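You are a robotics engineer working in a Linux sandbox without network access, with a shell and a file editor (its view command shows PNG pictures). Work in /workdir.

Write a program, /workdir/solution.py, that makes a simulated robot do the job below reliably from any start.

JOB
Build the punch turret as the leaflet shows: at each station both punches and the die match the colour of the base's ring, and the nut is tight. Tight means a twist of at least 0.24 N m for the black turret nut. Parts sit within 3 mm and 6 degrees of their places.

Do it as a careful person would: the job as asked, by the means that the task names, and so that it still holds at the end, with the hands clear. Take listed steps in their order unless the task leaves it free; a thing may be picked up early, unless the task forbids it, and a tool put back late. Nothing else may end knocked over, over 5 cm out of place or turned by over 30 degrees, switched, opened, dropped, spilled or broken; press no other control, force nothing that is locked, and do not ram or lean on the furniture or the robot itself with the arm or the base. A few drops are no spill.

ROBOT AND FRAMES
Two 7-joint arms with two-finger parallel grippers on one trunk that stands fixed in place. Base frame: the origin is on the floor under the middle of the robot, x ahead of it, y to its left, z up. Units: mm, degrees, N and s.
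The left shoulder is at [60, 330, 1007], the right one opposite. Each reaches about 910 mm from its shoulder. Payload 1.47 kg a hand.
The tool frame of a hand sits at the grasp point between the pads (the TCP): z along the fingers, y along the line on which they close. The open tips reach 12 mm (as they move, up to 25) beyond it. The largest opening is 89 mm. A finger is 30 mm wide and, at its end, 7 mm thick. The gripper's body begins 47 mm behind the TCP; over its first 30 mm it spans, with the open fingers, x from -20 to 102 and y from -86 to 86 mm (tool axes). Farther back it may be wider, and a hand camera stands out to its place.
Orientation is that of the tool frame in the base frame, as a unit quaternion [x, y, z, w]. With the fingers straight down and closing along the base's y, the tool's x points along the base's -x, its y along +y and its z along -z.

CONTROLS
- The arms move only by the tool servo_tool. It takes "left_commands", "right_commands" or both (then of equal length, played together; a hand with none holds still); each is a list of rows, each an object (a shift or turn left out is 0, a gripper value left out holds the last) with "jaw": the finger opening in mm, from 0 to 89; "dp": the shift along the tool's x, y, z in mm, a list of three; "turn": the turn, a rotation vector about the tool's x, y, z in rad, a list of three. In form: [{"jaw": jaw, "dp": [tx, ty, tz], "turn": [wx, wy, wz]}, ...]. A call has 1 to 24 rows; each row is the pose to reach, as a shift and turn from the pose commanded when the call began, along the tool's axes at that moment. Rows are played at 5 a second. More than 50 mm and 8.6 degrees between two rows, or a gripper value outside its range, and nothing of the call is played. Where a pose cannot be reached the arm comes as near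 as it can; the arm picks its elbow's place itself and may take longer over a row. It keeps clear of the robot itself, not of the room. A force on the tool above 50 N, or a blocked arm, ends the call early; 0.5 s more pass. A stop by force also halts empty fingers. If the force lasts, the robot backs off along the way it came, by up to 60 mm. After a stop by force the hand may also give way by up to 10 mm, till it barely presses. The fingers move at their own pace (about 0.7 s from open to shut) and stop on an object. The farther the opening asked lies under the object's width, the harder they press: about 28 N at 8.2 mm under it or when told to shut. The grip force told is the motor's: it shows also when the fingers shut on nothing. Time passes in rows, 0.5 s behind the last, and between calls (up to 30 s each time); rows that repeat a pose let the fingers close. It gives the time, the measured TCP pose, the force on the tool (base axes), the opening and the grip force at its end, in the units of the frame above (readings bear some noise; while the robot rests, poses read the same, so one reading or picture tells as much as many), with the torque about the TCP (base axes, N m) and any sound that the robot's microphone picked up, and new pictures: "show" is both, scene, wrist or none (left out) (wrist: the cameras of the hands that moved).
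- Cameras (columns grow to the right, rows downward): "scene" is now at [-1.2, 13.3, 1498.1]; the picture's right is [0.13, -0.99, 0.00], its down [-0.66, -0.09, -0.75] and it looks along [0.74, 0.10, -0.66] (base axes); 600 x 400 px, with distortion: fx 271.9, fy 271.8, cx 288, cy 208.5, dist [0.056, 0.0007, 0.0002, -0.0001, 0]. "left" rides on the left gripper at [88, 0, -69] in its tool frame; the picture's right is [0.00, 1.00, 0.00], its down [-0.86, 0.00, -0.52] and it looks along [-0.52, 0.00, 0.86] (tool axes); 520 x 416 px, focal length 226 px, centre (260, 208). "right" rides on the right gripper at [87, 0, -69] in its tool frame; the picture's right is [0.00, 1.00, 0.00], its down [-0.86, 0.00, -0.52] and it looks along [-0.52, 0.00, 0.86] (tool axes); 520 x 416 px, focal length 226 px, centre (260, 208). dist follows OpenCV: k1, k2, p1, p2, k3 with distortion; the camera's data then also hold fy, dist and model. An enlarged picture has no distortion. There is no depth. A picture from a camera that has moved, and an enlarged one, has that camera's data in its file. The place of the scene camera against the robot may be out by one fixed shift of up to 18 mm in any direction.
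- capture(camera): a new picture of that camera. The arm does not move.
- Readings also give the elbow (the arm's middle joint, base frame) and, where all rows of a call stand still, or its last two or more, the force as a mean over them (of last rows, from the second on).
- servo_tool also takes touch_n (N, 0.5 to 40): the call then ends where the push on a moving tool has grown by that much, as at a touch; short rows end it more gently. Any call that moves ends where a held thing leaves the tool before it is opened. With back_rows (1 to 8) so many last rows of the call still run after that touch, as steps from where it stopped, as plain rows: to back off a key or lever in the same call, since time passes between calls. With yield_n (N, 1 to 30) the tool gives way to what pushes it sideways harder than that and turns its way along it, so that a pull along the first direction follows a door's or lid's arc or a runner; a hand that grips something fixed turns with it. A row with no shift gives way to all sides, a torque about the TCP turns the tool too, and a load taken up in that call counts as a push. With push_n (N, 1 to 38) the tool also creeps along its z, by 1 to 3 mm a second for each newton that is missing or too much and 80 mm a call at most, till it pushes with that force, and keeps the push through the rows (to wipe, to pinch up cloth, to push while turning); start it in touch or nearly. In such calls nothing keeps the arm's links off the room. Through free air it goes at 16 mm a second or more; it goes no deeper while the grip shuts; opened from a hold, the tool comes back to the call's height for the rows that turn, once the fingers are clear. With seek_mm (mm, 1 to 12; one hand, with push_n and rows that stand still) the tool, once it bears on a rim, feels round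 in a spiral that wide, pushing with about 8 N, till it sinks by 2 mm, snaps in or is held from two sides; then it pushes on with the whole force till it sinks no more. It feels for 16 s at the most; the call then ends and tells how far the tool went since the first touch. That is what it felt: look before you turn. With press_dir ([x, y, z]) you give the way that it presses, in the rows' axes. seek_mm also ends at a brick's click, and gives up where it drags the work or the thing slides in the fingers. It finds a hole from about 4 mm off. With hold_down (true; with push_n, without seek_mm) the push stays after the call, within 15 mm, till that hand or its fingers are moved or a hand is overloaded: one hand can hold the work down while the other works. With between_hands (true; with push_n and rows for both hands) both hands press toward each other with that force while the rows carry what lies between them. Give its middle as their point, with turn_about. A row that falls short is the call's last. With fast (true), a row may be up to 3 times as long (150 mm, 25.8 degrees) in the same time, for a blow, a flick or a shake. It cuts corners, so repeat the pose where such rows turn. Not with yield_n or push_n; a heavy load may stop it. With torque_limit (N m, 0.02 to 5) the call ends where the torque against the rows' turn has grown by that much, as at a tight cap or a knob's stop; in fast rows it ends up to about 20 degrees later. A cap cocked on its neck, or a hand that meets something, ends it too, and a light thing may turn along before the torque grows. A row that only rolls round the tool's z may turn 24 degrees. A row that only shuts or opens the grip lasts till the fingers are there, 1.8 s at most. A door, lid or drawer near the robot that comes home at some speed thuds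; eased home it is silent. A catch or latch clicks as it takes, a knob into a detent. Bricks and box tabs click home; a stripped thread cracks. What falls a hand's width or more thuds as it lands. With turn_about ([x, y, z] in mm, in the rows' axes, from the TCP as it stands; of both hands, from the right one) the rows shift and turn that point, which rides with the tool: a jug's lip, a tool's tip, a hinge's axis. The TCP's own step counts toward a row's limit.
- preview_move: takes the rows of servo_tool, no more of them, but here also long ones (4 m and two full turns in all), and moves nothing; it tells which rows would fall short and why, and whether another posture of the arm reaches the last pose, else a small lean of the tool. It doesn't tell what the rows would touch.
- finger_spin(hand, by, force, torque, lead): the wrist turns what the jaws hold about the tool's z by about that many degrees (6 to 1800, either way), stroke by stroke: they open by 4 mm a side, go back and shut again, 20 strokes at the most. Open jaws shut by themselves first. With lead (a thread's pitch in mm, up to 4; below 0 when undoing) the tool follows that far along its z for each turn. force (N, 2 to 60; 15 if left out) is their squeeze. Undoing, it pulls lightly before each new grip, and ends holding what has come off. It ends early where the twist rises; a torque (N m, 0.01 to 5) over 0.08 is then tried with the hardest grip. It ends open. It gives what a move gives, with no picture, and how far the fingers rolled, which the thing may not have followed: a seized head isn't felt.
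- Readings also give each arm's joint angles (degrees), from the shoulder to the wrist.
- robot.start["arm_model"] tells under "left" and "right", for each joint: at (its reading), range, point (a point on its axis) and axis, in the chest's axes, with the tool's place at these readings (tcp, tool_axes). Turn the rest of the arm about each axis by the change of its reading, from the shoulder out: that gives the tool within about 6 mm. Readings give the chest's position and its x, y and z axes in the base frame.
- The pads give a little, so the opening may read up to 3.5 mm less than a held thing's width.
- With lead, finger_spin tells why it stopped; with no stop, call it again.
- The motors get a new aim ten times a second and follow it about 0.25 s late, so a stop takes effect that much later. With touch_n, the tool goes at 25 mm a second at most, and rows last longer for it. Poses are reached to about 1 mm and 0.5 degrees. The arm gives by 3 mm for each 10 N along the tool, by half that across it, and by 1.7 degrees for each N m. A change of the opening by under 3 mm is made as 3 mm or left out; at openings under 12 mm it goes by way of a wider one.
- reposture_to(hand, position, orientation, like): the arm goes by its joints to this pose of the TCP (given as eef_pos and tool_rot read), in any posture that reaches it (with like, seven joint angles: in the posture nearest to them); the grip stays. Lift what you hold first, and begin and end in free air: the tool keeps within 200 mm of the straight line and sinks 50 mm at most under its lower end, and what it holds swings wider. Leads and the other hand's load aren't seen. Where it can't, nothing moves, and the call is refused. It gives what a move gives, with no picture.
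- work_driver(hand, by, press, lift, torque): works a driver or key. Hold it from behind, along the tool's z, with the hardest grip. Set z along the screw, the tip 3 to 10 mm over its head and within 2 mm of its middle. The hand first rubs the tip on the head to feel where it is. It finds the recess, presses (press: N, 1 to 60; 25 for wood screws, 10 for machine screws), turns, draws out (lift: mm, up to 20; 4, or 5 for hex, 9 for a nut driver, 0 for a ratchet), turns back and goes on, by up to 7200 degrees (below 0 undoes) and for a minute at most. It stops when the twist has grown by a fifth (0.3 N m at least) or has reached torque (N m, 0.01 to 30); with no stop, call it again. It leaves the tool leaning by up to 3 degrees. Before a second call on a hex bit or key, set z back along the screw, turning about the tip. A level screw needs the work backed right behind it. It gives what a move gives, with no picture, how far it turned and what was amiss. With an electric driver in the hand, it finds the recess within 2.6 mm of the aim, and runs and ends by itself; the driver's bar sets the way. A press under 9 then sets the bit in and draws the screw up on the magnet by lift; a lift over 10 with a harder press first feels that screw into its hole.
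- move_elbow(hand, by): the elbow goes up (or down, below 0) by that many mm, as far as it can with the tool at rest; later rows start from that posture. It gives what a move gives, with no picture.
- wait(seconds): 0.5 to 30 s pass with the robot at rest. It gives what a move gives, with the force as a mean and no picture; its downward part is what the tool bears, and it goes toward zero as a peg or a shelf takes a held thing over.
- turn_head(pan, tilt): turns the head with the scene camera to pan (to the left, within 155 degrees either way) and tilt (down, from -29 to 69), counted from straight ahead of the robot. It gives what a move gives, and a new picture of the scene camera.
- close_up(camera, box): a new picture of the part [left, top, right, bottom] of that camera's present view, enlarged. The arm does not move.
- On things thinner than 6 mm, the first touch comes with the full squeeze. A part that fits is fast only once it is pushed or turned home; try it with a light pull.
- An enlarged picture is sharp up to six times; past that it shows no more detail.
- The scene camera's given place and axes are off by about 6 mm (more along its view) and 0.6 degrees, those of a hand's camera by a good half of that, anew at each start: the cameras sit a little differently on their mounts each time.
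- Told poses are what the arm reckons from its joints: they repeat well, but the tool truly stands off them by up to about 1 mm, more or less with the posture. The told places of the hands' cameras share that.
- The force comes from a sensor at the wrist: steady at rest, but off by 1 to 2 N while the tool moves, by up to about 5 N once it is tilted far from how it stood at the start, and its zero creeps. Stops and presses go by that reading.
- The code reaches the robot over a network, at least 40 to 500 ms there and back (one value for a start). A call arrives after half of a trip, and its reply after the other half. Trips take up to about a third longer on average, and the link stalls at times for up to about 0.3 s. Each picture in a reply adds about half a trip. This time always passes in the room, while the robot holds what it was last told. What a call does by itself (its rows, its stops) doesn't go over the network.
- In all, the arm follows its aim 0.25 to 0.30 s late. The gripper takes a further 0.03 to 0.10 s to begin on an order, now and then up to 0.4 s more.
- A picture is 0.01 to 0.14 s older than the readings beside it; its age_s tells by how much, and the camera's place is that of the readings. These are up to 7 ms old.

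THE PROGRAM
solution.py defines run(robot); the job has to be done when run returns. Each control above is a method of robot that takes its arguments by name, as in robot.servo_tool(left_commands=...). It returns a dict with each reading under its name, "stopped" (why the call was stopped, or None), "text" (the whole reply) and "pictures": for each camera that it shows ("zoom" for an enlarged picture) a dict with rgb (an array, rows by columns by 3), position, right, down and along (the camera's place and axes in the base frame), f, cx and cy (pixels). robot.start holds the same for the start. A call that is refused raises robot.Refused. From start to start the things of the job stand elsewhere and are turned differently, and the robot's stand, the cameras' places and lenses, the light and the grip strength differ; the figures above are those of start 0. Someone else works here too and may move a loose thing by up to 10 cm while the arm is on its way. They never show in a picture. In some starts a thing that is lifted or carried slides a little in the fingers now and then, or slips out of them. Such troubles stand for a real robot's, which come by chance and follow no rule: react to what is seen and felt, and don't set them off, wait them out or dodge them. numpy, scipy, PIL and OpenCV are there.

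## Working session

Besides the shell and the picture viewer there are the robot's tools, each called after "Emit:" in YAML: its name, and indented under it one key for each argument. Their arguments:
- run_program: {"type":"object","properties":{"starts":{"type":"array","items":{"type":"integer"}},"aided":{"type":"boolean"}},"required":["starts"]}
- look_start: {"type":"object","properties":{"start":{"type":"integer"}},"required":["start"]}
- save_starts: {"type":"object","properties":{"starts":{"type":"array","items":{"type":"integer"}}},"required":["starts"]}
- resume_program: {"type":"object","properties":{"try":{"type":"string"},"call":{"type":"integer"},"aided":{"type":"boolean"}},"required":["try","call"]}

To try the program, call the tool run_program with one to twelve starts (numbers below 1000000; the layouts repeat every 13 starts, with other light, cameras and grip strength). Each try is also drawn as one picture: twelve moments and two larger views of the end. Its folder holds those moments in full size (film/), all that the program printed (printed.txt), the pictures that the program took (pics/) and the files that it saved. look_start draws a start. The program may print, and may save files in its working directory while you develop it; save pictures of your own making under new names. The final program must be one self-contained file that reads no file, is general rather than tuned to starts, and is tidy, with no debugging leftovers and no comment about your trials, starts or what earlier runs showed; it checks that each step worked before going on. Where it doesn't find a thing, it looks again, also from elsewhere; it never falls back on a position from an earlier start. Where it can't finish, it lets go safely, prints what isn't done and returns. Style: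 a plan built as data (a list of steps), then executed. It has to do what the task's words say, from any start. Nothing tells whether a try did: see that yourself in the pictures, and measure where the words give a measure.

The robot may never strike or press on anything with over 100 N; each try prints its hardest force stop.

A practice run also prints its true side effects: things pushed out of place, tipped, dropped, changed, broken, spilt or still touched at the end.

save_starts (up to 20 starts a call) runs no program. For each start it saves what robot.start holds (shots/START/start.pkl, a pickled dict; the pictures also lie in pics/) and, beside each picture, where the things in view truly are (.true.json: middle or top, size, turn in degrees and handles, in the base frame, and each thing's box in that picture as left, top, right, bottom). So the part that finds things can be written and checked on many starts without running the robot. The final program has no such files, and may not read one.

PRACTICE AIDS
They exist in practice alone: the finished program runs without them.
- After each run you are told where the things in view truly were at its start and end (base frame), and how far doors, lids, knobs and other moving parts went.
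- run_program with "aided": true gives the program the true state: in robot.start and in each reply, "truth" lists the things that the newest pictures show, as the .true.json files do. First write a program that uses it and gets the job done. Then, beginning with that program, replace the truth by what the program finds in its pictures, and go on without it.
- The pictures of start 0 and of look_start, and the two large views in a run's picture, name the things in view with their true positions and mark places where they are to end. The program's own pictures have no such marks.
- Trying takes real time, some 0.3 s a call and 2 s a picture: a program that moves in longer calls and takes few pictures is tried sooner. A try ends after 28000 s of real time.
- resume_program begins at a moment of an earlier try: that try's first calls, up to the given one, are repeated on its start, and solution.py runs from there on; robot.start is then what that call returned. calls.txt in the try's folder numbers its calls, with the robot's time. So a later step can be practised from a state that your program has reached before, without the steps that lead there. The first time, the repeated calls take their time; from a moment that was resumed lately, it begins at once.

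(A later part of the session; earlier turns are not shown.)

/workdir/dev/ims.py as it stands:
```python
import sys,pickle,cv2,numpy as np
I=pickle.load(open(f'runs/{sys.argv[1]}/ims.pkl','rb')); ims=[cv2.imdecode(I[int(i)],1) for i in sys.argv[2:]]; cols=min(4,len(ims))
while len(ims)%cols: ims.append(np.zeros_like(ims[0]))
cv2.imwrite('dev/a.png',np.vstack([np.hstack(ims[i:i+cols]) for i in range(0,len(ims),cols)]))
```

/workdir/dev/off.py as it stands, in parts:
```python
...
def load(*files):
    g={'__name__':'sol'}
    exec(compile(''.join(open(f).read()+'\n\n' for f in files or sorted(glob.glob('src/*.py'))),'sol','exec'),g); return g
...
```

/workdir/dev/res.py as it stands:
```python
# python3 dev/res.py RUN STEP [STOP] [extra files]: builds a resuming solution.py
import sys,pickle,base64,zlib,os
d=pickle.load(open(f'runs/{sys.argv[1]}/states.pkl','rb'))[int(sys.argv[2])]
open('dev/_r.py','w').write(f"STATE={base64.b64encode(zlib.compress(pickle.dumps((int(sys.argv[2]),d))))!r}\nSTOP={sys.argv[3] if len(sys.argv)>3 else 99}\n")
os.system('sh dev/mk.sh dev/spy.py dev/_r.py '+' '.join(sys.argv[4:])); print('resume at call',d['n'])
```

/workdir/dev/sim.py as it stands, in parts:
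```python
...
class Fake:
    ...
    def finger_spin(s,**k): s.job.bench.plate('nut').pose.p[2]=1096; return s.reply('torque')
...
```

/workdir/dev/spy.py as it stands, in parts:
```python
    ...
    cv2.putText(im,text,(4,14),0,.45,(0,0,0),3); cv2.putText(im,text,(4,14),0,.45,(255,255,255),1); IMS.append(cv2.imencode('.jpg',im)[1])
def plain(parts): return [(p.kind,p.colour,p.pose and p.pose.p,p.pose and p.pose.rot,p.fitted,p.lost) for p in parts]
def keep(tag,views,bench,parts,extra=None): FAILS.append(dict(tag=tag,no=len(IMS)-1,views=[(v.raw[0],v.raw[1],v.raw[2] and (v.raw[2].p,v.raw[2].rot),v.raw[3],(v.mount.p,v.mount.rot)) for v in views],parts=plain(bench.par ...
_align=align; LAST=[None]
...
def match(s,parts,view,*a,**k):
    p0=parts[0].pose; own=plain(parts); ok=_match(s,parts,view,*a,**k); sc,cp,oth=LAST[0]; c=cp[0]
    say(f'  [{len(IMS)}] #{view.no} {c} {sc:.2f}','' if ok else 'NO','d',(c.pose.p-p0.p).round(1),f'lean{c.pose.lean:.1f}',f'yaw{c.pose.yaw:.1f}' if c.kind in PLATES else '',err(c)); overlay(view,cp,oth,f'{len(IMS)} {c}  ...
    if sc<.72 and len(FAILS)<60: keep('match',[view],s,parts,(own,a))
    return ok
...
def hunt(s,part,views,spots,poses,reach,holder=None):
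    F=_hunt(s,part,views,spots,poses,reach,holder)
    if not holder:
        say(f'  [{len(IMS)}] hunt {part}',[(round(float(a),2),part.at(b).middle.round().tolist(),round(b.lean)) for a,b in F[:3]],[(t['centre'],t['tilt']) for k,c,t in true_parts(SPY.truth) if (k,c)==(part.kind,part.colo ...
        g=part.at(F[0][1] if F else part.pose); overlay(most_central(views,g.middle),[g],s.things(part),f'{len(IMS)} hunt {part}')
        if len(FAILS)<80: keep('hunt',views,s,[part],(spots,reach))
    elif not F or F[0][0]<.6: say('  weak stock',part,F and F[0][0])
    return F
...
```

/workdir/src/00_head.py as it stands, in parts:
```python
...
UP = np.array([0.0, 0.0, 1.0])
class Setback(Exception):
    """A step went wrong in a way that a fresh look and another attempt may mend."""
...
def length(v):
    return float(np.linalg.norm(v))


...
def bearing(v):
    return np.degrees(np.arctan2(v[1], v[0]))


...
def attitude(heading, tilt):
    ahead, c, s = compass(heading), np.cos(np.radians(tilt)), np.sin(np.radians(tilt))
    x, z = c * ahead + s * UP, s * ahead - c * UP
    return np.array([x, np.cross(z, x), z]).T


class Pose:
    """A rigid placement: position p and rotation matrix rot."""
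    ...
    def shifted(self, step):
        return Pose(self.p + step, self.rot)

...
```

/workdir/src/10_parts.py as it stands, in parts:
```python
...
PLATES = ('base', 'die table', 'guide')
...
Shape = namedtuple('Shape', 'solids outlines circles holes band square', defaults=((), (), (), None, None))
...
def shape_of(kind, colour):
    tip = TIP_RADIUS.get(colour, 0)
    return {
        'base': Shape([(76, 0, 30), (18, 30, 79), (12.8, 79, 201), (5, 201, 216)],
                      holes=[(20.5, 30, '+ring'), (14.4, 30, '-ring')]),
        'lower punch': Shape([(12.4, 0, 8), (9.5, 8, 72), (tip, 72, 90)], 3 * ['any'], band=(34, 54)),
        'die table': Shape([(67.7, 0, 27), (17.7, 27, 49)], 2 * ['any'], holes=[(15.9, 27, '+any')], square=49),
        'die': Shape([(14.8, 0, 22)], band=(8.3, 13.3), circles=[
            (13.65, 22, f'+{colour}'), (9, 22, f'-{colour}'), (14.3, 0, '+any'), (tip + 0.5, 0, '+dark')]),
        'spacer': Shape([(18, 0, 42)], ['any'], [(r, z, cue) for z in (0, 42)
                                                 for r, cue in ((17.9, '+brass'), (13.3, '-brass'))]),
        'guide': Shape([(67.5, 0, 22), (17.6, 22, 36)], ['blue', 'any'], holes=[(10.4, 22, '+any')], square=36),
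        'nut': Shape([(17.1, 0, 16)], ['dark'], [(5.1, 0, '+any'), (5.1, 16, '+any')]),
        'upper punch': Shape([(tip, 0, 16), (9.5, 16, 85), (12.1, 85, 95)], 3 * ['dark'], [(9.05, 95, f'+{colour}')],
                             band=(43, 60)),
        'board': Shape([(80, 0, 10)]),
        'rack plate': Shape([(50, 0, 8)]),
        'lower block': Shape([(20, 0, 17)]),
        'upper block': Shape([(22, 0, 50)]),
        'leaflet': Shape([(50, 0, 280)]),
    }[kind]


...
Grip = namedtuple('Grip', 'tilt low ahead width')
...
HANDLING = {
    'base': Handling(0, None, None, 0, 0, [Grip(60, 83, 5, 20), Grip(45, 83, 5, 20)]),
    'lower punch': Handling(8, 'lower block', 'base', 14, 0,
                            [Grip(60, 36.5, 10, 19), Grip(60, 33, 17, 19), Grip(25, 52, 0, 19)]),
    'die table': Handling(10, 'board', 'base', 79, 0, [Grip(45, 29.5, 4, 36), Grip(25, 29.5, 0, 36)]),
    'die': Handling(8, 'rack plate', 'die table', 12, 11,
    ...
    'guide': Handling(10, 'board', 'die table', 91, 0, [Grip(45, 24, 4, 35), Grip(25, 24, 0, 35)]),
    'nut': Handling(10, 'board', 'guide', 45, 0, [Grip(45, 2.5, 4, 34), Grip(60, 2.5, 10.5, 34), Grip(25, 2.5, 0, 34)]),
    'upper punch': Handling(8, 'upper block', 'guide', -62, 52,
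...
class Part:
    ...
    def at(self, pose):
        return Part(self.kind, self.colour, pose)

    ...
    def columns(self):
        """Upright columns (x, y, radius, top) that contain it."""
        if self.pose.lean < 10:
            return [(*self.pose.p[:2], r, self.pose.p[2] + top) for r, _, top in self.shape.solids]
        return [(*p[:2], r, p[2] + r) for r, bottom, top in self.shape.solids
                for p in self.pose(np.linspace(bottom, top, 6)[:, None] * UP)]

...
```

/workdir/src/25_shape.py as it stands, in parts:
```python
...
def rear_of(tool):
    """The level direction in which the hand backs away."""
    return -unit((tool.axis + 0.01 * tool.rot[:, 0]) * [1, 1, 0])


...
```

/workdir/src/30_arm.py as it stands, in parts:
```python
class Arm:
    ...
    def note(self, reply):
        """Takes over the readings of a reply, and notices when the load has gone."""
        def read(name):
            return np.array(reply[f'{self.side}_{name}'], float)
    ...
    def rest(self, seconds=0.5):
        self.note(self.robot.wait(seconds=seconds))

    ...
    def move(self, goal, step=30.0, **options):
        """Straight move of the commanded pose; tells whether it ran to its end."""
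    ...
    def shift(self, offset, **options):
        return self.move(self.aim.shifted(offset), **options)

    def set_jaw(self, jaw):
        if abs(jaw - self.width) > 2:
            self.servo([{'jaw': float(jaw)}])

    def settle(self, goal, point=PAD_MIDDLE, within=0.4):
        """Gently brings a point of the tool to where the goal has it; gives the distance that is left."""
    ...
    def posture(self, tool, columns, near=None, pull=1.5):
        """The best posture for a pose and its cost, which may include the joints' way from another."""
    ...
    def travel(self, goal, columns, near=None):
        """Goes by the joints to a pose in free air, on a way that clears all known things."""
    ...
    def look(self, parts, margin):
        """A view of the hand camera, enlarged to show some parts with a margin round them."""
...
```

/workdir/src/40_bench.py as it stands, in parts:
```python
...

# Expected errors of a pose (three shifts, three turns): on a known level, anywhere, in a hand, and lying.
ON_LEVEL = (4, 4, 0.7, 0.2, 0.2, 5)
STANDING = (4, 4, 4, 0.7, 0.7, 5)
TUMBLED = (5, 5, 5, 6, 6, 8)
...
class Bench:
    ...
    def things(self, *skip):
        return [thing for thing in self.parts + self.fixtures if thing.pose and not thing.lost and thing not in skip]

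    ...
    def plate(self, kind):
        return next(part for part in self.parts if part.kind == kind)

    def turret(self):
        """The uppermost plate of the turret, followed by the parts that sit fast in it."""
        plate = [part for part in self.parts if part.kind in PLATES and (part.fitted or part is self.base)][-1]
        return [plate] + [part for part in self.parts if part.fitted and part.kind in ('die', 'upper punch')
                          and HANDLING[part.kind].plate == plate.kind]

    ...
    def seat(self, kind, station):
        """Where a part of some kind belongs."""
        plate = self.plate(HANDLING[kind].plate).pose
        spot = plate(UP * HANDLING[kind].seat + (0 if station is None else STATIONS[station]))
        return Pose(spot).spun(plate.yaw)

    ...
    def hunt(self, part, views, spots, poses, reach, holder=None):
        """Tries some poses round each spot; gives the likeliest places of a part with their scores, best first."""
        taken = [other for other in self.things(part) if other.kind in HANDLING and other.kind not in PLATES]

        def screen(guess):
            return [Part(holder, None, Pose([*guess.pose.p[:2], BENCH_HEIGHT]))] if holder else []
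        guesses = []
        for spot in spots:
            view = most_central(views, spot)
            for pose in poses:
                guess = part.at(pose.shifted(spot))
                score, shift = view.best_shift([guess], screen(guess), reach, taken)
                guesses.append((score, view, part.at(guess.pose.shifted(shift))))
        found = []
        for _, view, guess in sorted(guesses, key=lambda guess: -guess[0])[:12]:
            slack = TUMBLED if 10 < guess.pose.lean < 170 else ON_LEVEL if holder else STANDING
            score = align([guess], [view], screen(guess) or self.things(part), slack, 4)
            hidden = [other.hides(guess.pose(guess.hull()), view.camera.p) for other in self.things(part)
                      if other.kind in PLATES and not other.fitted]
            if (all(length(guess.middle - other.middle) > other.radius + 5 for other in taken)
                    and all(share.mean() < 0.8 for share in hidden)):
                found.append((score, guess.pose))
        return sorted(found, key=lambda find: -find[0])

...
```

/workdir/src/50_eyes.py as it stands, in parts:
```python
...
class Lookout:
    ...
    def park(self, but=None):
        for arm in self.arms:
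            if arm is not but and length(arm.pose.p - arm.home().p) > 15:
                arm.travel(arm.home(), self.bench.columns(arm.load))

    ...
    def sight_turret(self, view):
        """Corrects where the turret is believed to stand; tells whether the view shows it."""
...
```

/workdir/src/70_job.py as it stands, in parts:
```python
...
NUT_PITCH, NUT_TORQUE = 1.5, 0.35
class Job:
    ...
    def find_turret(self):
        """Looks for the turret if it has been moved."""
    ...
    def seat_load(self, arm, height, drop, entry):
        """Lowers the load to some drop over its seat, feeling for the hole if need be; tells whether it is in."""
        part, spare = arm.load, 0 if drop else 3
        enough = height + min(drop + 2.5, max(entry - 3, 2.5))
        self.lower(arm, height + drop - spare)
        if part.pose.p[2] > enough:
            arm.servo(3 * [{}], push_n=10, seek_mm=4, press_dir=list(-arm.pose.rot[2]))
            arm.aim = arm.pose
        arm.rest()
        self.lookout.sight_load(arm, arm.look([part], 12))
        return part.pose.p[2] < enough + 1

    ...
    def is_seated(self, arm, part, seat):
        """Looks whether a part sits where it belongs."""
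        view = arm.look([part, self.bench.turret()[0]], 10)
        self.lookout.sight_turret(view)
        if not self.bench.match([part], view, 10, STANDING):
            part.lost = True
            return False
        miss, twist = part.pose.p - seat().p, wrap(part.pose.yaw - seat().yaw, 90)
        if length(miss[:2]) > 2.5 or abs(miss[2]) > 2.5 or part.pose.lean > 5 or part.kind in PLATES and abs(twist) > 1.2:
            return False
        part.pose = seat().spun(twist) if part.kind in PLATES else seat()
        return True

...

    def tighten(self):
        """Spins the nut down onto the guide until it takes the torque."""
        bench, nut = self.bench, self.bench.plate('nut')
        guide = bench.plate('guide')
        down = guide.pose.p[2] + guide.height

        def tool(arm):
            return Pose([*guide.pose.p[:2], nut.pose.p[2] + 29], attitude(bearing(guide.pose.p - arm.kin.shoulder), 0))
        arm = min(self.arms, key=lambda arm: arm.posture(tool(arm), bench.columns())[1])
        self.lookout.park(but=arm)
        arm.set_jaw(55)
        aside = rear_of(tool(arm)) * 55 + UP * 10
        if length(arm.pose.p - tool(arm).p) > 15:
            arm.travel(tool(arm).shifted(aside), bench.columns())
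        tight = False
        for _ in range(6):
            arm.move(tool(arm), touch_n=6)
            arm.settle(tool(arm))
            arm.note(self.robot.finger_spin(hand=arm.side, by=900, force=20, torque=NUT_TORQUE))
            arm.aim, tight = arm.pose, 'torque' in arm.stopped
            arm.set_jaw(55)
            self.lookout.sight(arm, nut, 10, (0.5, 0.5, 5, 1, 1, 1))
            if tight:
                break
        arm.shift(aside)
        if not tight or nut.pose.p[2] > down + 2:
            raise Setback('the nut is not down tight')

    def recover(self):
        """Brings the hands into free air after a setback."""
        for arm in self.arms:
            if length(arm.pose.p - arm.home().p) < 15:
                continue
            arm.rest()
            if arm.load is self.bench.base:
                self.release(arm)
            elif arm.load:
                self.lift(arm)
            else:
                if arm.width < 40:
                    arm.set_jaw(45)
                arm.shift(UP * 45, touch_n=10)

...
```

```bash
cd /workdir; cut -c1-260 runs/021_start1/log.txt
```

```text
== 10 fit the die at the far right #264 t0 real2
  [0] #269 green die 0.98  d [-0.6  3.6  3.2] lean0.7  err[0.1 1.4 3.3] tilt0
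  [1] #272 green die 0.97  d [-0.1 -0.2 -0.5] lean0.6  err[-0.   1.1  2.8] tilt0
  grip right w29.2 h-80 c8.0 [ 36  25  11 101 -48  98 140]
  [2] #278 green die 0.97  d [-0.4  2.2 -0.8] lean0.2  err[0.2 0.3 2.1] tilt0
  [3] #278 die table 0.76  d [-0.2  2.6 -0.2] lean0.1 yaw-4.2 err[0.  0.9 2. ] tilt0 dyaw-0.2
  [4] #281 green die 0.97  d [ 0.3 -0.4  0.5] lean0.1  err[-0.1  0.8  2.8] tilt0
  [5] #281 die table 0.88  d [-0.2 -0.  -0.5] lean0.1 yaw-4.5 err[-0.2  0.9  1.4] tilt0 dyaw-0.5
  [6] #289 green die 0.97  d [ 0.2  0.2 -0.1] lean0.2  err[0.6 0.4 2.3] tilt1
  seated True over 6.3 drop 6.3 h105
  [7] #294 die table 0.83  d [ 0.4 -0.4  0.8] lean0.1 yaw-4.4 err[0.2 0.5 2.2] tilt0 dyaw-0.4
  [8] #294 green die 1.00  d [ 0.7 -0.2  1.1] lean0.2  err[0.3 0.2 2.1] tilt0
== 11 fit the die at the near left #294 t381 real77
  [9] #300 green die 0.98  d [-1.1  1.   3.6] lean0.7  err[-0.2 -0.2  3.6] tilt0
  [10] #303 green die 0.97  d [-0.1 -0.5 -0.7] lean0.7  err[-0.3 -0.7  3. ] tilt0
  grip left w29.2 h-50 c4.4 [ 42  16   1 139 -12 -34   5]
   refused reposture_to it found no way there; nothing moved
  [11] #312 green die 0.97  d [-0.4 -0.7 -0.1] lean0.1  err[ 0.4 -0.7  2.7] tilt1
  [12] #312 die table 0.74  d [-0.4 -1.3 -0.4] lean0.1 yaw-3.9 err[-0.2 -0.8  1.7] tilt0 dyaw0.1
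  [13] #315 green die 0.97  d [ 0.   0.  -0.1] lean0.3  err[ 0.3 -1.4  2.3] tilt1
  [14] #315 die table 0.83  d [ 0.1 -0.1 -0.1] lean0.1 yaw-3.8 err[-0.1 -0.9  1.6] tilt0 dyaw0.2
  [15] #323 green die 0.97  d [ 0.2 -0.   0.6] lean0.2  err[-0.  -1.3  2.6] tilt1
  seated True over 7.5 drop 6.6 h-49
  [16] #328 die table 0.85  d [-0.2  0.3  0.1] lean0.1 yaw-3.9 err[-0.3 -0.6  1.8] tilt0 dyaw0.1
  [17] #328 green die 1.00  d [ 0.1 -0.1  1.2] lean0.1  err[ 0.  -1.4  2.4] tilt0
== 12 fit the die at the near right #328 t422 real150
  [18] #334 red die 0.98  d [-0.7  2.1  3.6] lean0.6  err[0.5 0.2 3.7] tilt0
  [19] #337 red die 0.97  d [-0.   0.8 -0.7] lean0.6  err[0.5 1.  3. ] tilt0
  grip right w30.1 h60 c4.5 [ -30   25    1  122 -108  -64   38]
  [20] #348 red die 0.97  d [-0.6  0.2 -0.3] lean0.2  err[-0.2  0.4  2.8] tilt1
  [21] #348 die table 0.84  d [-0.   1.   0.8] lean0.2 yaw-3.8 err[-0.3  0.4  2.5] tilt0 dyaw0.2
  [22] #351 red die 0.97  d [ 0.3 -0.   0.4] lean0.2  err[0.4 0.7 2.7] tilt1
  [23] #351 die table 0.90  d [0.2 0.2 0.3] lean0.2 yaw-3.9 err[-0.1  0.6  2.8] tilt0 dyaw0.1
  [24] #359 red die 0.97  d [-0.1  0.2 -0.1] lean0.3  err[-0.2  0.8  3.2] tilt1
  seated True over 8.8 drop 8.2 h41
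  [25] #364 die table 0.88  d [-0.1 -0.1  0.1] lean0.2 yaw-3.8 err[-0.2  0.5  2.9] tilt0 dyaw0.2
  [26] #364 red die 1.00  d [-0.3  0.   0.3] lean0.2  err[-0.5  0.9  2.7] tilt0
== 13 fit the die at the far left #364 t465 real213
  [27] #370 red die 0.98  d [-0.7  1.8  3.5] lean0.7  err[ 0.7 -0.3  3.6] tilt0
  [28] #373 red die 0.97  d [ 0.1 -0.5 -0.6] lean0.7  err[ 0.8 -0.8  3. ] tilt0
  grip left w30.1 h-60 c7.3 [ 43  32   0 111 -36 -26  25]
  [29] #379 red die 0.97  d [-0.1  0.  -0.3] lean0.2  err[ 0.4 -0.2  2.9] tilt1
  [30] #379 die table 0.89  d [ 0.2 -0.7 -0.3] lean0.2 yaw-4.0 err[-0.  -0.2  2.6] tilt0 dyaw-0.0
  [31] #382 red die 0.97  d [-0.  -0.2 -0.1] lean0.1  err[ 0.3 -0.3  2.7] tilt1
  [32] #382 die table 0.91  d [ 0.  -0.2  0.1] lean0.2 yaw-4.0 err[-0.  -0.5  2.7] tilt0 dyaw0.0
  [33] #386 red die 0.97  d [ 0.3 -0.   0.1] lean0.1  err[-0.4 -0.7  2.7] tilt1
  seated True over 6.5 drop 6.4 h-114
  [34] #391 die table 0.90  d [ 0.2  0.1 -0.1] lean0.2 yaw-4.0 err[ 0.1 -0.4  2.6] tilt0 dyaw-0.0
  [35] #391 red die 1.00  d [-0.2 -0.6  0.3] lean0.0  err[ 0.4 -0.4  2.5] tilt0
== 14 fit the spacer #391 t503 real274
  [36] #397 spacer 0.98  d [0.2 0.5 2.6] lean1.4  err[ 1.3 -1.6  2.6] tilt0
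  [37] #400 spacer 1.00  d [-0.2 -0.   0.5] lean1.4  err[ 1.1 -1.6  3.1] tilt0
  grip left w36.0 h-10 c6.2 [ -1  41   4  83  22  11 -29]
  [38] #411 spacer 1.00  d [-0.  -1.2 -0.2] lean0.1  err[ 1.1 -1.7  2.5] tilt2
  [39] #411 die table 0.86  d [ 0.5 -0.7 -1.5] lean0.2 yaw-4.3 err[ 0.6 -1.1  1.1] tilt0 dyaw-0.3
  [40] #414 spacer 0.96  d [-0.  -0.2 -0.1] lean0.1  err[ 1.6 -1.9  2.6] tilt2
  [41] #414 die table 0.88  d [0.1 0.2 0.9] lean0.2 yaw-4.1 err[ 0.6 -0.9  2. ] tilt0 dyaw-0.1
   #416 servo_tool [ 572.9   99.  1086.1] F [2.4, -0.4, -1.2] w 36.0 stopped in row 20 (left hand): the force on the tool changed by as muc 
  [42] #419 spacer 1.00  d [-0.1  0.4 -1.2] lean0.6  err[ 0.9 -1.3  1.9] tilt1
  seated True over 0.4 drop 0.0 h-24
  [43] #424 die table 0.95  d [ 0.1 -0.2  0.1] lean0.2 yaw-4.2 err[ 0.7 -1.1  2. ] tilt0 dyaw-0.2
  [44] #424 spacer 0.99  d [-0.5  0.5  0.5] lean0.1  err[ 0.6 -1.   2. ] tilt0
== 15 fit the guide #424 t547 real360
  [45] #429 guide 0.87  d [-1.7  0.2  1.7] lean0.2 yaw2.9 err[ 0.1 -1.2  1.8] tilt0 dyaw-0.1
  [46] #432 guide 0.93  d [ 0.4  0.1 -0.1] lean0.3 yaw3.0 err[ 0.5 -1.2  1.7] tilt0 dyaw-0.0
  grip left w35.3 h-16 c6.0 [  7  16  -7 113  65  14 -75]
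  [47] #441 guide 0.91  d [ 0.7 -0.8 -0.3] lean1.8 yaw-6.1 err[ 0.8 -0.9  1.8] tilt2 dyaw-0.1
  [48] #441 die table 0.92  d [-0.  -0.7 -0.7] lean0.2 yaw-4.3 err[ 0.7 -1.8  1.3] tilt0 dyaw-0.3
  [49] #447 guide 0.94  d [ 0.1 -0.2 -0.5] lean0.8 yaw-5.7 err[ 1.1 -1.1  1.9] tilt1 dyaw-0.7
  [50] #447 die table 0.00 NO d [0. 0. 0.] lean0.2 yaw-4.3 err[ 0.7 -1.8  1.3] tilt0 dyaw-0.3
   #453 servo_tool [ 572.5   99.  1115.3] F [1.7, 0.4, -3.9] w 34.7 stopped in row 14 (left hand): the force on the tool changed by as muc 
  [51] #455 guide 0.94  d [0.2 0.6 0. ] lean0.1 yaw-4.5 err[ 0.9 -0.7  1.2] tilt0 dyaw-0.5
  seated True over 1.4 drop 0.0 h-21
  [52] #460 die table 0.00 NO d [0. 0. 0.] lean0.2 yaw-4.3 err[ 0.7 -1.8  1.3] tilt0 dyaw-0.3
  [53] #460 guide 0.89  d [-0.5 -0.2  1.2] lean0.2 yaw-4.5 err[ 0.4 -1.   2. ] tilt0 dyaw-0.5
== 16 put the nut on #460 t590 real436
  [54] #465 nut 0.95  d [-2.2  0.4  7.1] lean0.1  
  [55] #468 nut 0.97  d [ 1.3 -0.2 -0.8] lean0.1  
  grip left w35.3 h-10 c2.1 [ -6  41   3  81  34  16 -44]
  [56] #481 nut 0.98  d [-0.4 -0.8 -1.1] lean0.1  
  [57] #481 guide 0.90  d [-0.2  0.4  0.8] lean0.0 yaw-4.5 err[ 0.4 -1.2  1.6] tilt0 dyaw-0.5
  [58] #484 nut 0.98  d [-0.2 -0.1  0.6] lean0.1  
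  [59] #484 guide 0.89  d [0.4 0.2 0.4] lean0.0 yaw-4.4 err[ 0.7 -1.   1.9] tilt0 dyaw-0.4
   #486 servo_tool [ 571.6   99.3 1142.3] F [1.8, 0.2, 0.2] w 35.3 stopped in row 3 (left hand): the force on the tool changed by as much 
   #487 servo_tool [ 571.6   99.3 1142.3] F [2.0, -0.1, 0.7] w 35.3 stopped in row 2 (left hand): the force on the tool changed by as much 
   #488 servo_tool [ 572.9   98.8 1141.6] F [1.6, 0.5, 0.7] w 33.1 stopped in row 3 (left hand): it sank and bears again, or is held from stopped in row 3 (left hand): it sank and bears again, or is held from two sides; the commanded pose is now the measured o
  [60] #490 nut 0.98  d [-1.2  0.7  0.5] lean0.5  
  seated False over 4.2 drop 0.0 h-24
SETBACK #491 t628 the nut slipped out of the left hand
  [61] hunt nut [(0.3, [629.0, -48.0, 908.0], 91), (0.28, [629.0, -45.0, 907.0], 89), (0.28, [631.0, -48.0, 907.0], 90)] []
  [62] hunt nut [(0.7, [579.0, 96.0, 1115.0], 0), (0.67, [615.0, 102.0, 1092.0], 0), (0.67, [612.0, 102.0, 1094.0], 0)] []
  [63] hunt nut [(0.75, [577.0, 96.0, 1116.0], 0), (0.57, [573.0, 98.0, 1122.0], 79), (0.56, [573.0, 98.0, 1123.0], 80)] []
  [64] #516 nut 0.71  d [0.5 0.  0.2] lean2.3  
  [65] #519 guide 0.92  d [-1.1  0.4 -0.3] lean0.0 yaw-3.8 err[-0.4 -0.6  1.6] tilt0 dyaw0.2
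  [66] #519 nut 0.77  d [-0.3  0.2  0.1] lean2.4  
== 17 tighten the nut #519 t659 real566
   #525 finger_spin [ 576.9   96.4 1132.6] F [0.5, -0.4, 0.1] w 50.8  fingers rolled: 900.0 | strokes: 7
  [67] #527 nut 0.78  d [ 6.7 -3.2  0.1] lean0.3  
   #529 finger_spin [ 577.1   96.7 1131.5] F [0.3, -0.4, 0.0] w 50.8  fingers rolled: 900.0 | strokes: 7
  [68] #531 nut 0.54 NO d [ 2.2 -0.6 -1.3] lean0.8  
SETBACK #531 t796 the nut is not where it was
   #541 finger_spin [ 577.4   96.3 1134.4] F [0.5, -0.2, -0.1] w 50.8 the twist at the wrist rose to the torque asked for fingers rolled: 365.0 | strokes: 5 | stopped: the twist at the wrist rose to the torque asked for
  [69] #543 nut 0.37 NO d [ 2.8 -3.9 -1. ] lean0.8  
SETBACK #543 t847 the nut is not where it was
   #549 finger_spin [ 576.3   96.4 1137. ] F [0.8, 0.1, 0.7] w 0.0 the jaws are shut, and hold nothing fingers rolled: 0.0 | strokes: 0 | stopped: the jaws are shut, and hold nothing
  [70] #551 nut 0.47 NO d [ 3.9 -1.6 -0.8] lean0.7  
SETBACK #551 t860 the nut is not where it was
   #557 finger_spin [ 576.6   95.5 1137.2] F [0.7, -0.1, 0.5] w 0.0 the grip shut on nothing fingers rolled: 0.0 | strokes: 0 | stopped: the grip shut on nothing
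  [71] #559 nut 0.46 NO d [ 3.6 -1.2 -1. ] lean0.7  
SETBACK #559 t873 the nut is not where it was
   #569 finger_spin [ 576.9   96.3 1137. ] F [0.7, -0.2, 0.7] w 0.0 the grip shut on nothing fingers rolled: 0.0 | strokes: 0 | stopped: the grip shut on nothing
  [72] #571 nut 0.41 NO d [ 3.9 -1.6 -0.9] lean0.7  
SETBACK #571 t889 the nut is not where it was
   #578 finger_spin [ 577.1   96.8 1137. ] F [0.5, -0.1, 0.8] w 0.0 the grip shut on nothing fingers rolled: 0.0 | strokes: 0 | stopped: the grip shut on nothing
  [73] #580 nut 0.37 NO d [ 4.3 -1.6 -0.6] lean0.7  
SETBACK #580 t903 the nut is not where it was
   #585 finger_spin [ 576.    96.4 1137. ] F [0.8, -0.2, 0.9] w 0.0 the grip shut on nothing fingers rolled: 0.0 | strokes: 0 | stopped: the grip shut on nothing
  [74] #587 nut 0.38 NO d [ 3.9 -1.5 -0.8] lean0.7  
SETBACK #587 t916 the nut is not where it was
   #592 finger_spin [ 576.4   96.3 1136.8] F [0.9, -0.4, 0.9] w 0.0 the grip shut on nothing fingers rolled: 0.0 | strokes: 0 | stopped: the grip shut on nothing
  [75] #594 nut 0.37 NO d [ 3.9 -1.6 -0.6] lean0.7  
SETBACK #594 t928 the nut is not where it was
```

View /workdir/runs/021_start1/film.png

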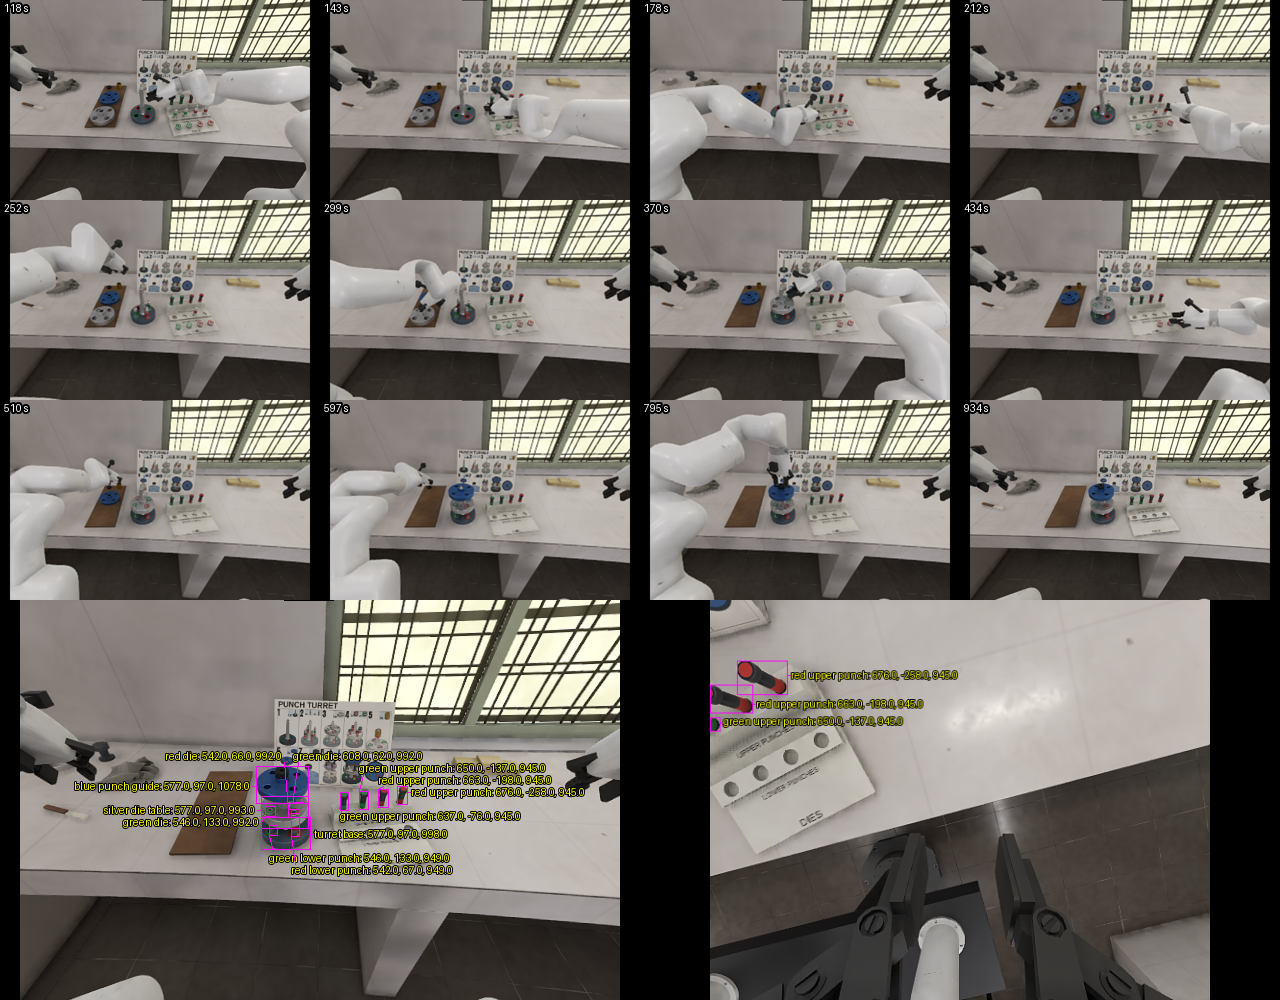

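```bash
cd /workdir; python3 dev/ims.py 021_start1 54 55 56 58 60 63 64 66 67 68 69 70; grep -n "" runs/021_start1/calls.txt | sed -n 480,545p | cut -d: -f2 | tr '\n' ';'
```

```text
480 613.2 s wait;481 613.4 s close_up;482 614.8 s servo_tool;483 615.9 s wait;484 616.0 s close_up;485 617.2 s servo_tool;486 618.6 s servo_tool;487 619.9 s servo_tool;488 625.8 s servo_tool;489 626.9 s wait;490 627.0 s close_up;491 628.1 s servo_tool;492 629.2 s wait;493 630.5 s servo_tool;494 633.0 s servo_tool;495 635.5 s wait;496 637.0 s reposture_to;497 638.1 s wait;498 638.2 s close_up;499 641.5 s reposture_to;500 641.6 s capture;501 641.7 s close_up;502 641.9 s close_up;503 642.0 s close_up;504 642.2 s close_up;505 642.3 s close_up;506 642.5 s close_up;507 642.6 s close_up;508 642.9 s close_up;509 643.0 s close_up;510 643.2 s close_up;511 649.6 s reposture_to;512 650.7 s wait;513 650.8 s close_up;514 653.8 s reposture_to;515 654.9 s wait;516 655.0 s close_up;517 657.9 s reposture_to;518 659.0 s wait;519 659.0 s close_up;520 660.5 s servo_tool;521 662.6 s reposture_to;522 665.5 s servo_tool;523 666.3 s servo_tool;524 667.2 s servo_tool;525 729.9 s finger_spin;526 731.2 s servo_tool;527 731.3 s close_up;528 732.3 s servo_tool;529 794.8 s finger_spin;530 795.9 s servo_tool;531 796.0 s close_up;532 797.2 s wait;533 799.6 s servo_tool;534 802.0 s reposture_to;535 804.9 s servo_tool;536 805.7 s servo_tool;537 806.6 s servo_tool;538 807.4 s servo_tool;539 808.3 s servo_tool;540 809.1 s servo_tool;541 845.9 s finger_spin;542 846.8 s servo_tool;543 846.9 s close_up;544 848.1 s wait;545 850.5 s servo_tool;
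```

View /workdir/dev/a.png

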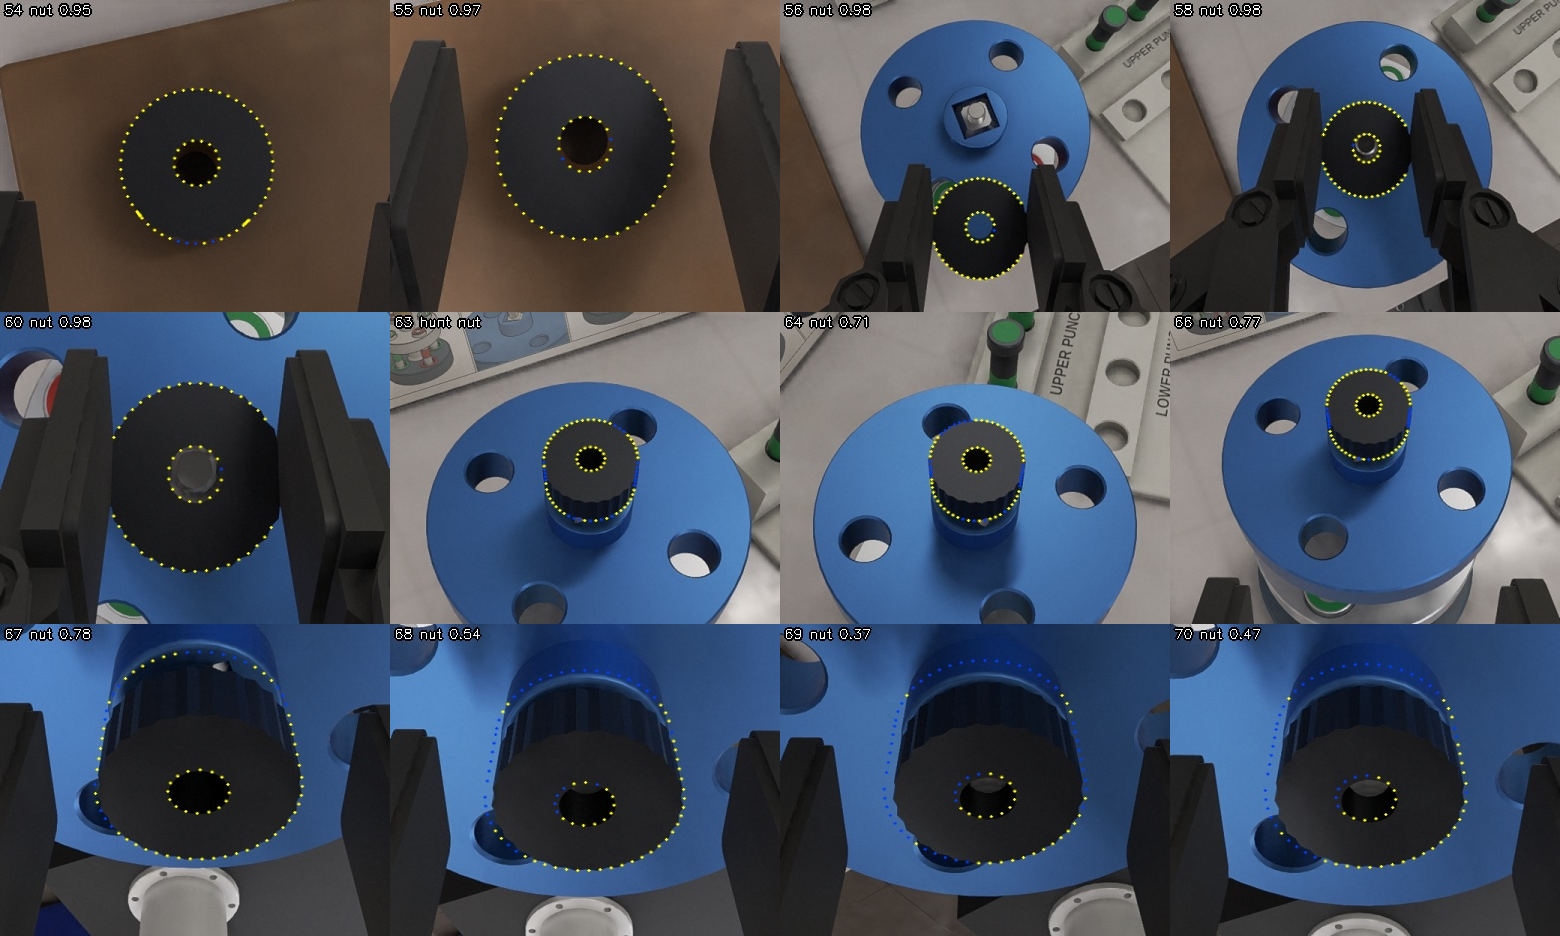

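```bash
cd /workdir; python3 - <<'P'
import json,glob
seen={}
for f in glob.glob('shots/*/**/*.true.json',recursive=True)+glob.glob('start0/**/*.true.json',recursive=True):
    d=json.load(open(f))
    for t in (d if isinstance(d,list) else d.get('things',d)):
        if isinstance(t,dict): seen.setdefault(t['name'],[]).append({k:v for k,v in t.items() if k!='box'})
for k,v in seen.items(): print(k,len(v),v[0])
P
```

```text
turret base 39 {'name': 'turret base', 'centre': [645.0, 85.0, 998.0], 'size': [152.0, 152.0, 216.0], 'yaw': -73.0, 'tilt': 0, 'foot_top_z': [890.0, 1106.0]}
silver die table 39 {'name': 'silver die table', 'centre': [549.0, 346.0, 924.0], 'size': [136.0, 136.0, 49.0], 'yaw': -95.0, 'tilt': 0, 'foot_top_z': [900.0, 949.0]}
blue punch guide 39 {'name': 'blue punch guide', 'centre': [718.0, 331.0, 918.0], 'size': [136.0, 136.0, 36.0], 'yaw': -95.0, 'tilt': 0, 'foot_top_z': [900.0, 936.0]}
brass turret spacer 39 {'name': 'brass turret spacer', 'centre': [849.0, 279.0, 921.0], 'size': [35.0, 35.0, 42.0], 'yaw': -95.0, 'tilt': 0, 'foot_top_z': [900.0, 942.0]}
green lower punch 78 {'name': 'green lower punch', 'centre': [581.0, -88.0, 943.0], 'size': [25.0, 25.0, 90.0], 'yaw': -95.0, 'tilt': 0, 'foot_top_z': [898.0, 988.0]}
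green die 78 {'name': 'green die', 'centre': [506.0, -81.0, 909.0], 'size': [29.0, 29.0, 22.0], 'yaw': -95.0, 'tilt': 0, 'foot_top_z': [898.0, 920.0]}
green upper punch 78 {'name': 'green upper punch', 'centre': [666.0, -96.0, 945.0], 'size': [25.0, 25.0, 95.0], 'yaw': -95.0, 'tilt': 0, 'foot_top_z': [898.0, 993.0]}
red lower punch 78 {'name': 'red lower punch', 'centre': [569.0, -211.0, 943.0], 'size': [25.0, 25.0, 90.0], 'yaw': -95.0, 'tilt': 0, 'foot_top_z': [898.0, 988.0]}
red die 78 {'name': 'red die', 'centre': [495.0, -204.0, 909.0], 'size': [29.0, 29.0, 22.0], 'yaw': -95.0, 'tilt': 0, 'foot_top_z': [898.0, 920.0]}
red upper punch 78 {'name': 'red upper punch', 'centre': [654.0, -219.0, 945.0], 'size': [25.0, 25.0, 95.0], 'yaw': -95.0, 'tilt': 0, 'foot_top_z': [898.0, 993.0]}
```

```bash
cd /workdir; python3 - <<'P'
import pickle,cv2,numpy as np
F=pickle.load(open('runs/021_start1/fails.pkl','rb'))
f=[f for f in F if f['no']==61][0]
cv2.imwrite('dev/a.png',f['views'][0][0]['rgb'][...,::-1]); print({k:v for k,v in f['views'][0][0].items() if k!='rgb'}, f['own'], np.round(f['extra'][0]))
P
```

```text
{'position': array([ 527.8,  117.6, 1340.3]), 'right': array([-0.418 , -0.9085,  0.003 ]), 'down': array([-0.9064,  0.4169, -0.0685]), 'along': array([ 0.061 , -0.0313, -0.9976]), 'f': 305.8, 'cx': 258.0, 'cy': 262.0, 'age_s': 0.026} [('nut', None, array([ 578.79018725,   93.81360348, 1122.67685989]), array([[ 9.68002165e-01,  2.50871335e-01, -5.94824197e-03],
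       [-2.50870944e-01,  9.68020191e-01,  8.24006718e-04],
       [ 5.96473800e-03,  6.94600790e-04,  9.99981970e-01]]), False, True)] [[ 479.   -6.  890.]
 [ 479.   94.  890.]
 [ 479.  194.  890.]
 [ 579.   -6.  890.]
 [ 579.   94. 1084.]
 [ 579.  194.  890.]
 [ 679.   -6.  890.]
 [ 679.   94.  890.]
 [ 679.  194.  890.]
 [ 578.   96. 1107.]]
```

View /workdir/dev/a.png

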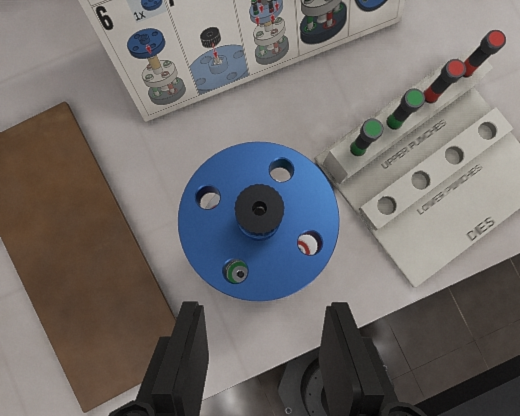

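```bash
cd /workdir; python3 - <<'P'
def rep(f,a,b):
    s=open(f).read(); assert s.count(a)==1,(f,a,s.count(a)); open(f,'w').write(s.replace(a,b))
rep('src/10_parts.py',"Shape([(17.1, 0, 16)]","Shape([(17.8, 0, 16)]")
rep('src/10_parts.py',"[Grip(45, 2.5, 4, 34), Grip(60, 2.5, 10.5, 34), Grip(25, 2.5, 0, 34)]","[Grip(45, 3, 4, 35), Grip(60, 3, 10.5, 35), Grip(25, 3, 0, 35)]")
rep('src/40_bench.py',"""        taken = [other for other in self.things(part) if other.kind in HANDLING and other.kind not in PLATES]
""","""        roof = self.turret()[0].pose.p[2] + 5 if part is not self.base else 0
        taken = [other for other in self.things(part) if other.kind in HANDLING and other.kind not in PLATES
                 and not (other.fitted and other.pose.p[2] + other.height < roof)]
""")
s=open('src/70_job.py').read()
i,j=s.index('    def tighten'),s.index('    def recover')
s=s[:i]+'''    def tighten(self):
        """Spins the nut down onto the guide until it takes the torque, with the pads clear of the guide's hub."""
        bench, nut, guide = self.bench, self.bench.plate('nut'), self.bench.plate('guide')
        self.find_turret()

        def tool(arm):
            return Pose(guide.pose(UP * (guide.height + 32)), attitude(bearing(guide.pose.p - arm.kin.shoulder), 0))
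        arm = min(self.arms, key=lambda arm: arm.posture(tool(arm), bench.columns())[1])
        self.lookout.park(but=arm)
        arm.set_jaw(55)
        aside = rear_of(tool(arm)) * 55 + UP * 25
        arm.travel(tool(arm).shifted(aside), bench.columns())
        arm.rest()
        if not self.lookout.sight_turret(arm.look([guide], 12)):
            guide.lost = True
            raise Setback('the turret is not where it was')
        arm.move(tool(arm).shifted(UP * 25))
        for _ in range(5):
            arm.move(tool(arm), touch_n=6)
            arm.settle(tool(arm))
            arm.note(self.robot.finger_spin(hand=arm.side, by=900, force=20, torque=NUT_TORQUE))
            arm.aim = arm.pose
            if arm.stopped:
                break
        tight = 'torque' in arm.stopped
        arm.set_jaw(55)
        down = nut.at(guide.pose * Pose(UP * guide.height))
        seen = bench.match([down], arm.look([down], 10), 0, ON_AXIS, skip=nut)
        arm.shift(UP * 25)
        if not (tight and seen and length(down.pose.p - guide.pose(UP * guide.height)) < 3):
            raise Setback('the nut is not down tight')
        nut.pose = down.pose

'''+s[j:]
s=s.replace("""        down = nut.at(guide.pose * Pose(UP * guide.height))
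        seen = bench.match([down], arm.look([down], 10), 0, ON_AXIS, skip=nut)
        arm.shift(UP * 25)
        if not (tight and seen and length(down.pose.p - guide.pose(UP * guide.height)) < 3):
            raise Setback('the nut is not down tight')
        nut.pose = down.pose
""","""        nut.pose = down = guide.pose * Pose(UP * guide.height)
        seen = bench.match([nut], arm.look([nut], 10), 0, ON_AXIS)
        arm.shift(UP * 25)
        if not (tight and seen and length(nut.pose.p - down.p) < 3):
            nut.pose = bench.seat('nut', None)
            raise Setback('the nut is not down tight')
""")
s=s.replace("enough = height + min(drop + 2.5, max(entry - 3, 2.5))","enough = height + max(min(drop + 2.5, entry - 3), 4)")
s=s.replace("abs(miss[2]) > 2.5","abs(miss[2]) > 3")
open('src/70_job.py','w').write(s)
rep('src/40_bench.py',"""on a known level, anywhere, in a hand, and lying.
ON_LEVEL = (4, 4, 0.7, 0.2, 0.2, 5)
""","""on a known level, on a known axis, upright, and lying.
ON_LEVEL = (4, 4, 0.7, 0.2, 0.2, 5)
ON_AXIS = (0.7, 0.7, 4, 0.5, 0.5, 1)
""")
rep('dev/spy.py',"views=[(v.raw[0],v.raw[1]","views=[(small(v.raw[0]),v.raw[1]")
rep('dev/spy.py',"def plain(","def small(pic): return dict(pic,rgb=cv2.imencode('.jpg',pic['rgb'],[1,95,cv2.IMWRITE_JPEG_SAMPLING_FACTOR,cv2.IMWRITE_JPEG_SAMPLING_FACTOR_444])[1])\ndef plain(")
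rep('dev/spy.py',"if sc<.72 and len(FAILS)<60: keep('match',[view],s,parts,(own,a))","if len(FAILS)<500: keep('match',[view],s,parts,(own,a,ok,sc,plain(cp)))")
rep('dev/spy.py',"if len(FAILS)<80:","if len(FAILS)<500:")
P
python3 dev/res.py 021_start1 16 99
```

```text
resume at call 460
```

Emit:
resume_program:
  try: "021_start1"
  call: 460
  aided: true

```text
start 1: the program ran to its end; ended at 1210 s after 437 calls; force stops 0; side effects: none; picture: runs/022_start1/film.png
truly, at the start (base frame, mm): turret base middle [584.0, 91.0, 998.0], turned -103.0 degrees; silver die table middle [544.0, 332.0, 924.0], turned -87.0 degrees; blue punch guide middle [714.0, 342.0, 918.0], turned -87.0 degrees; brass turret spacer middle [851.0, 310.0, 921.0], turned -87.0 degrees; green lower punch middle [554.0, -94.0, 943.0], turned -78.0 degrees; green die middle [481.0, -110.0, 909.0], turned -78.0 degrees; green upper punch middle [637.0, -76.0, 945.0], turned -78.0 degrees; red lower punch middle [580.0, -215.0, 943.0], turned -78.0 degrees; red die middle [506.0, -231.0, 909.0], turned -78.0 degrees; red upper punch middle [663.0, -198.0, 945.0], turned -78.0 degrees; green lower punch middle [567.0, -155.0, 943.0], turned -78.0 degrees; green die middle [494.0, -170.0, 909.0], turned -78.0 degrees; green upper punch middle [650.0, -137.0, 945.0], turned -78.0 degrees; red lower punch middle [593.0, -276.0, 943.0], turned -78.0 degrees; red die middle [519.0, -292.0, 909.0], turned -78.0 degrees; red upper punch middle [676.0, -258.0, 945.0], turned -78.0 degrees
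truly, at the end (base frame, mm): turret base middle [564.0, 127.0, 998.0], turned -66.0 degrees; silver die table middle [564.0, 128.0, 993.0], turned -155.0 degrees; blue punch guide middle [598.0, -71.0, 915.0], turned -86.0 degrees; brass turret spacer middle [552.0, 8.0, 908.0], turned 97.0 degrees; green lower punch middle [520.0, 144.0, 949.0], turned -60.0 degrees; green die middle [520.0, 144.0, 992.0], turned -45.0 degrees; green upper punch middle [731.0, 107.0, 946.0], turned -53.0 degrees; red die middle [786.0, -122.0, 909.0], turned -46.0 degrees; red upper punch middle [823.0, 24.0, 946.0], turned -45.0 degrees; green die middle [609.0, 112.0, 992.0], turned 145.0 degrees; green upper punch middle [777.0, 66.0, 946.0], turned -53.0 degrees; red lower punch middle [548.0, 84.0, 949.0], turned -17.0 degrees; red die middle [548.0, 84.0, 992.0], turned -66.0 degrees; red upper punch middle [869.0, -17.0, 946.0], turned -53.0 degrees; black turret nut middle [469.0, 21.0, 898.0], turned 96.0 degrees; turret parts board middle [679.0, 340.0, 895.0], turned -87.0 degrees
Setback the turret is not where it was
Setback the guide is nowhere to be seen
Setback the guide is nowhere to be seen
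Setback the guide is nowhere to be seen
Setback the guide is nowhere to be seen
Setback the guide is nowhere to be seen
Setback the guide is nowhere to be seen
Setback the guide is nowhere to be seen
NOT DONE from put the nut on
```

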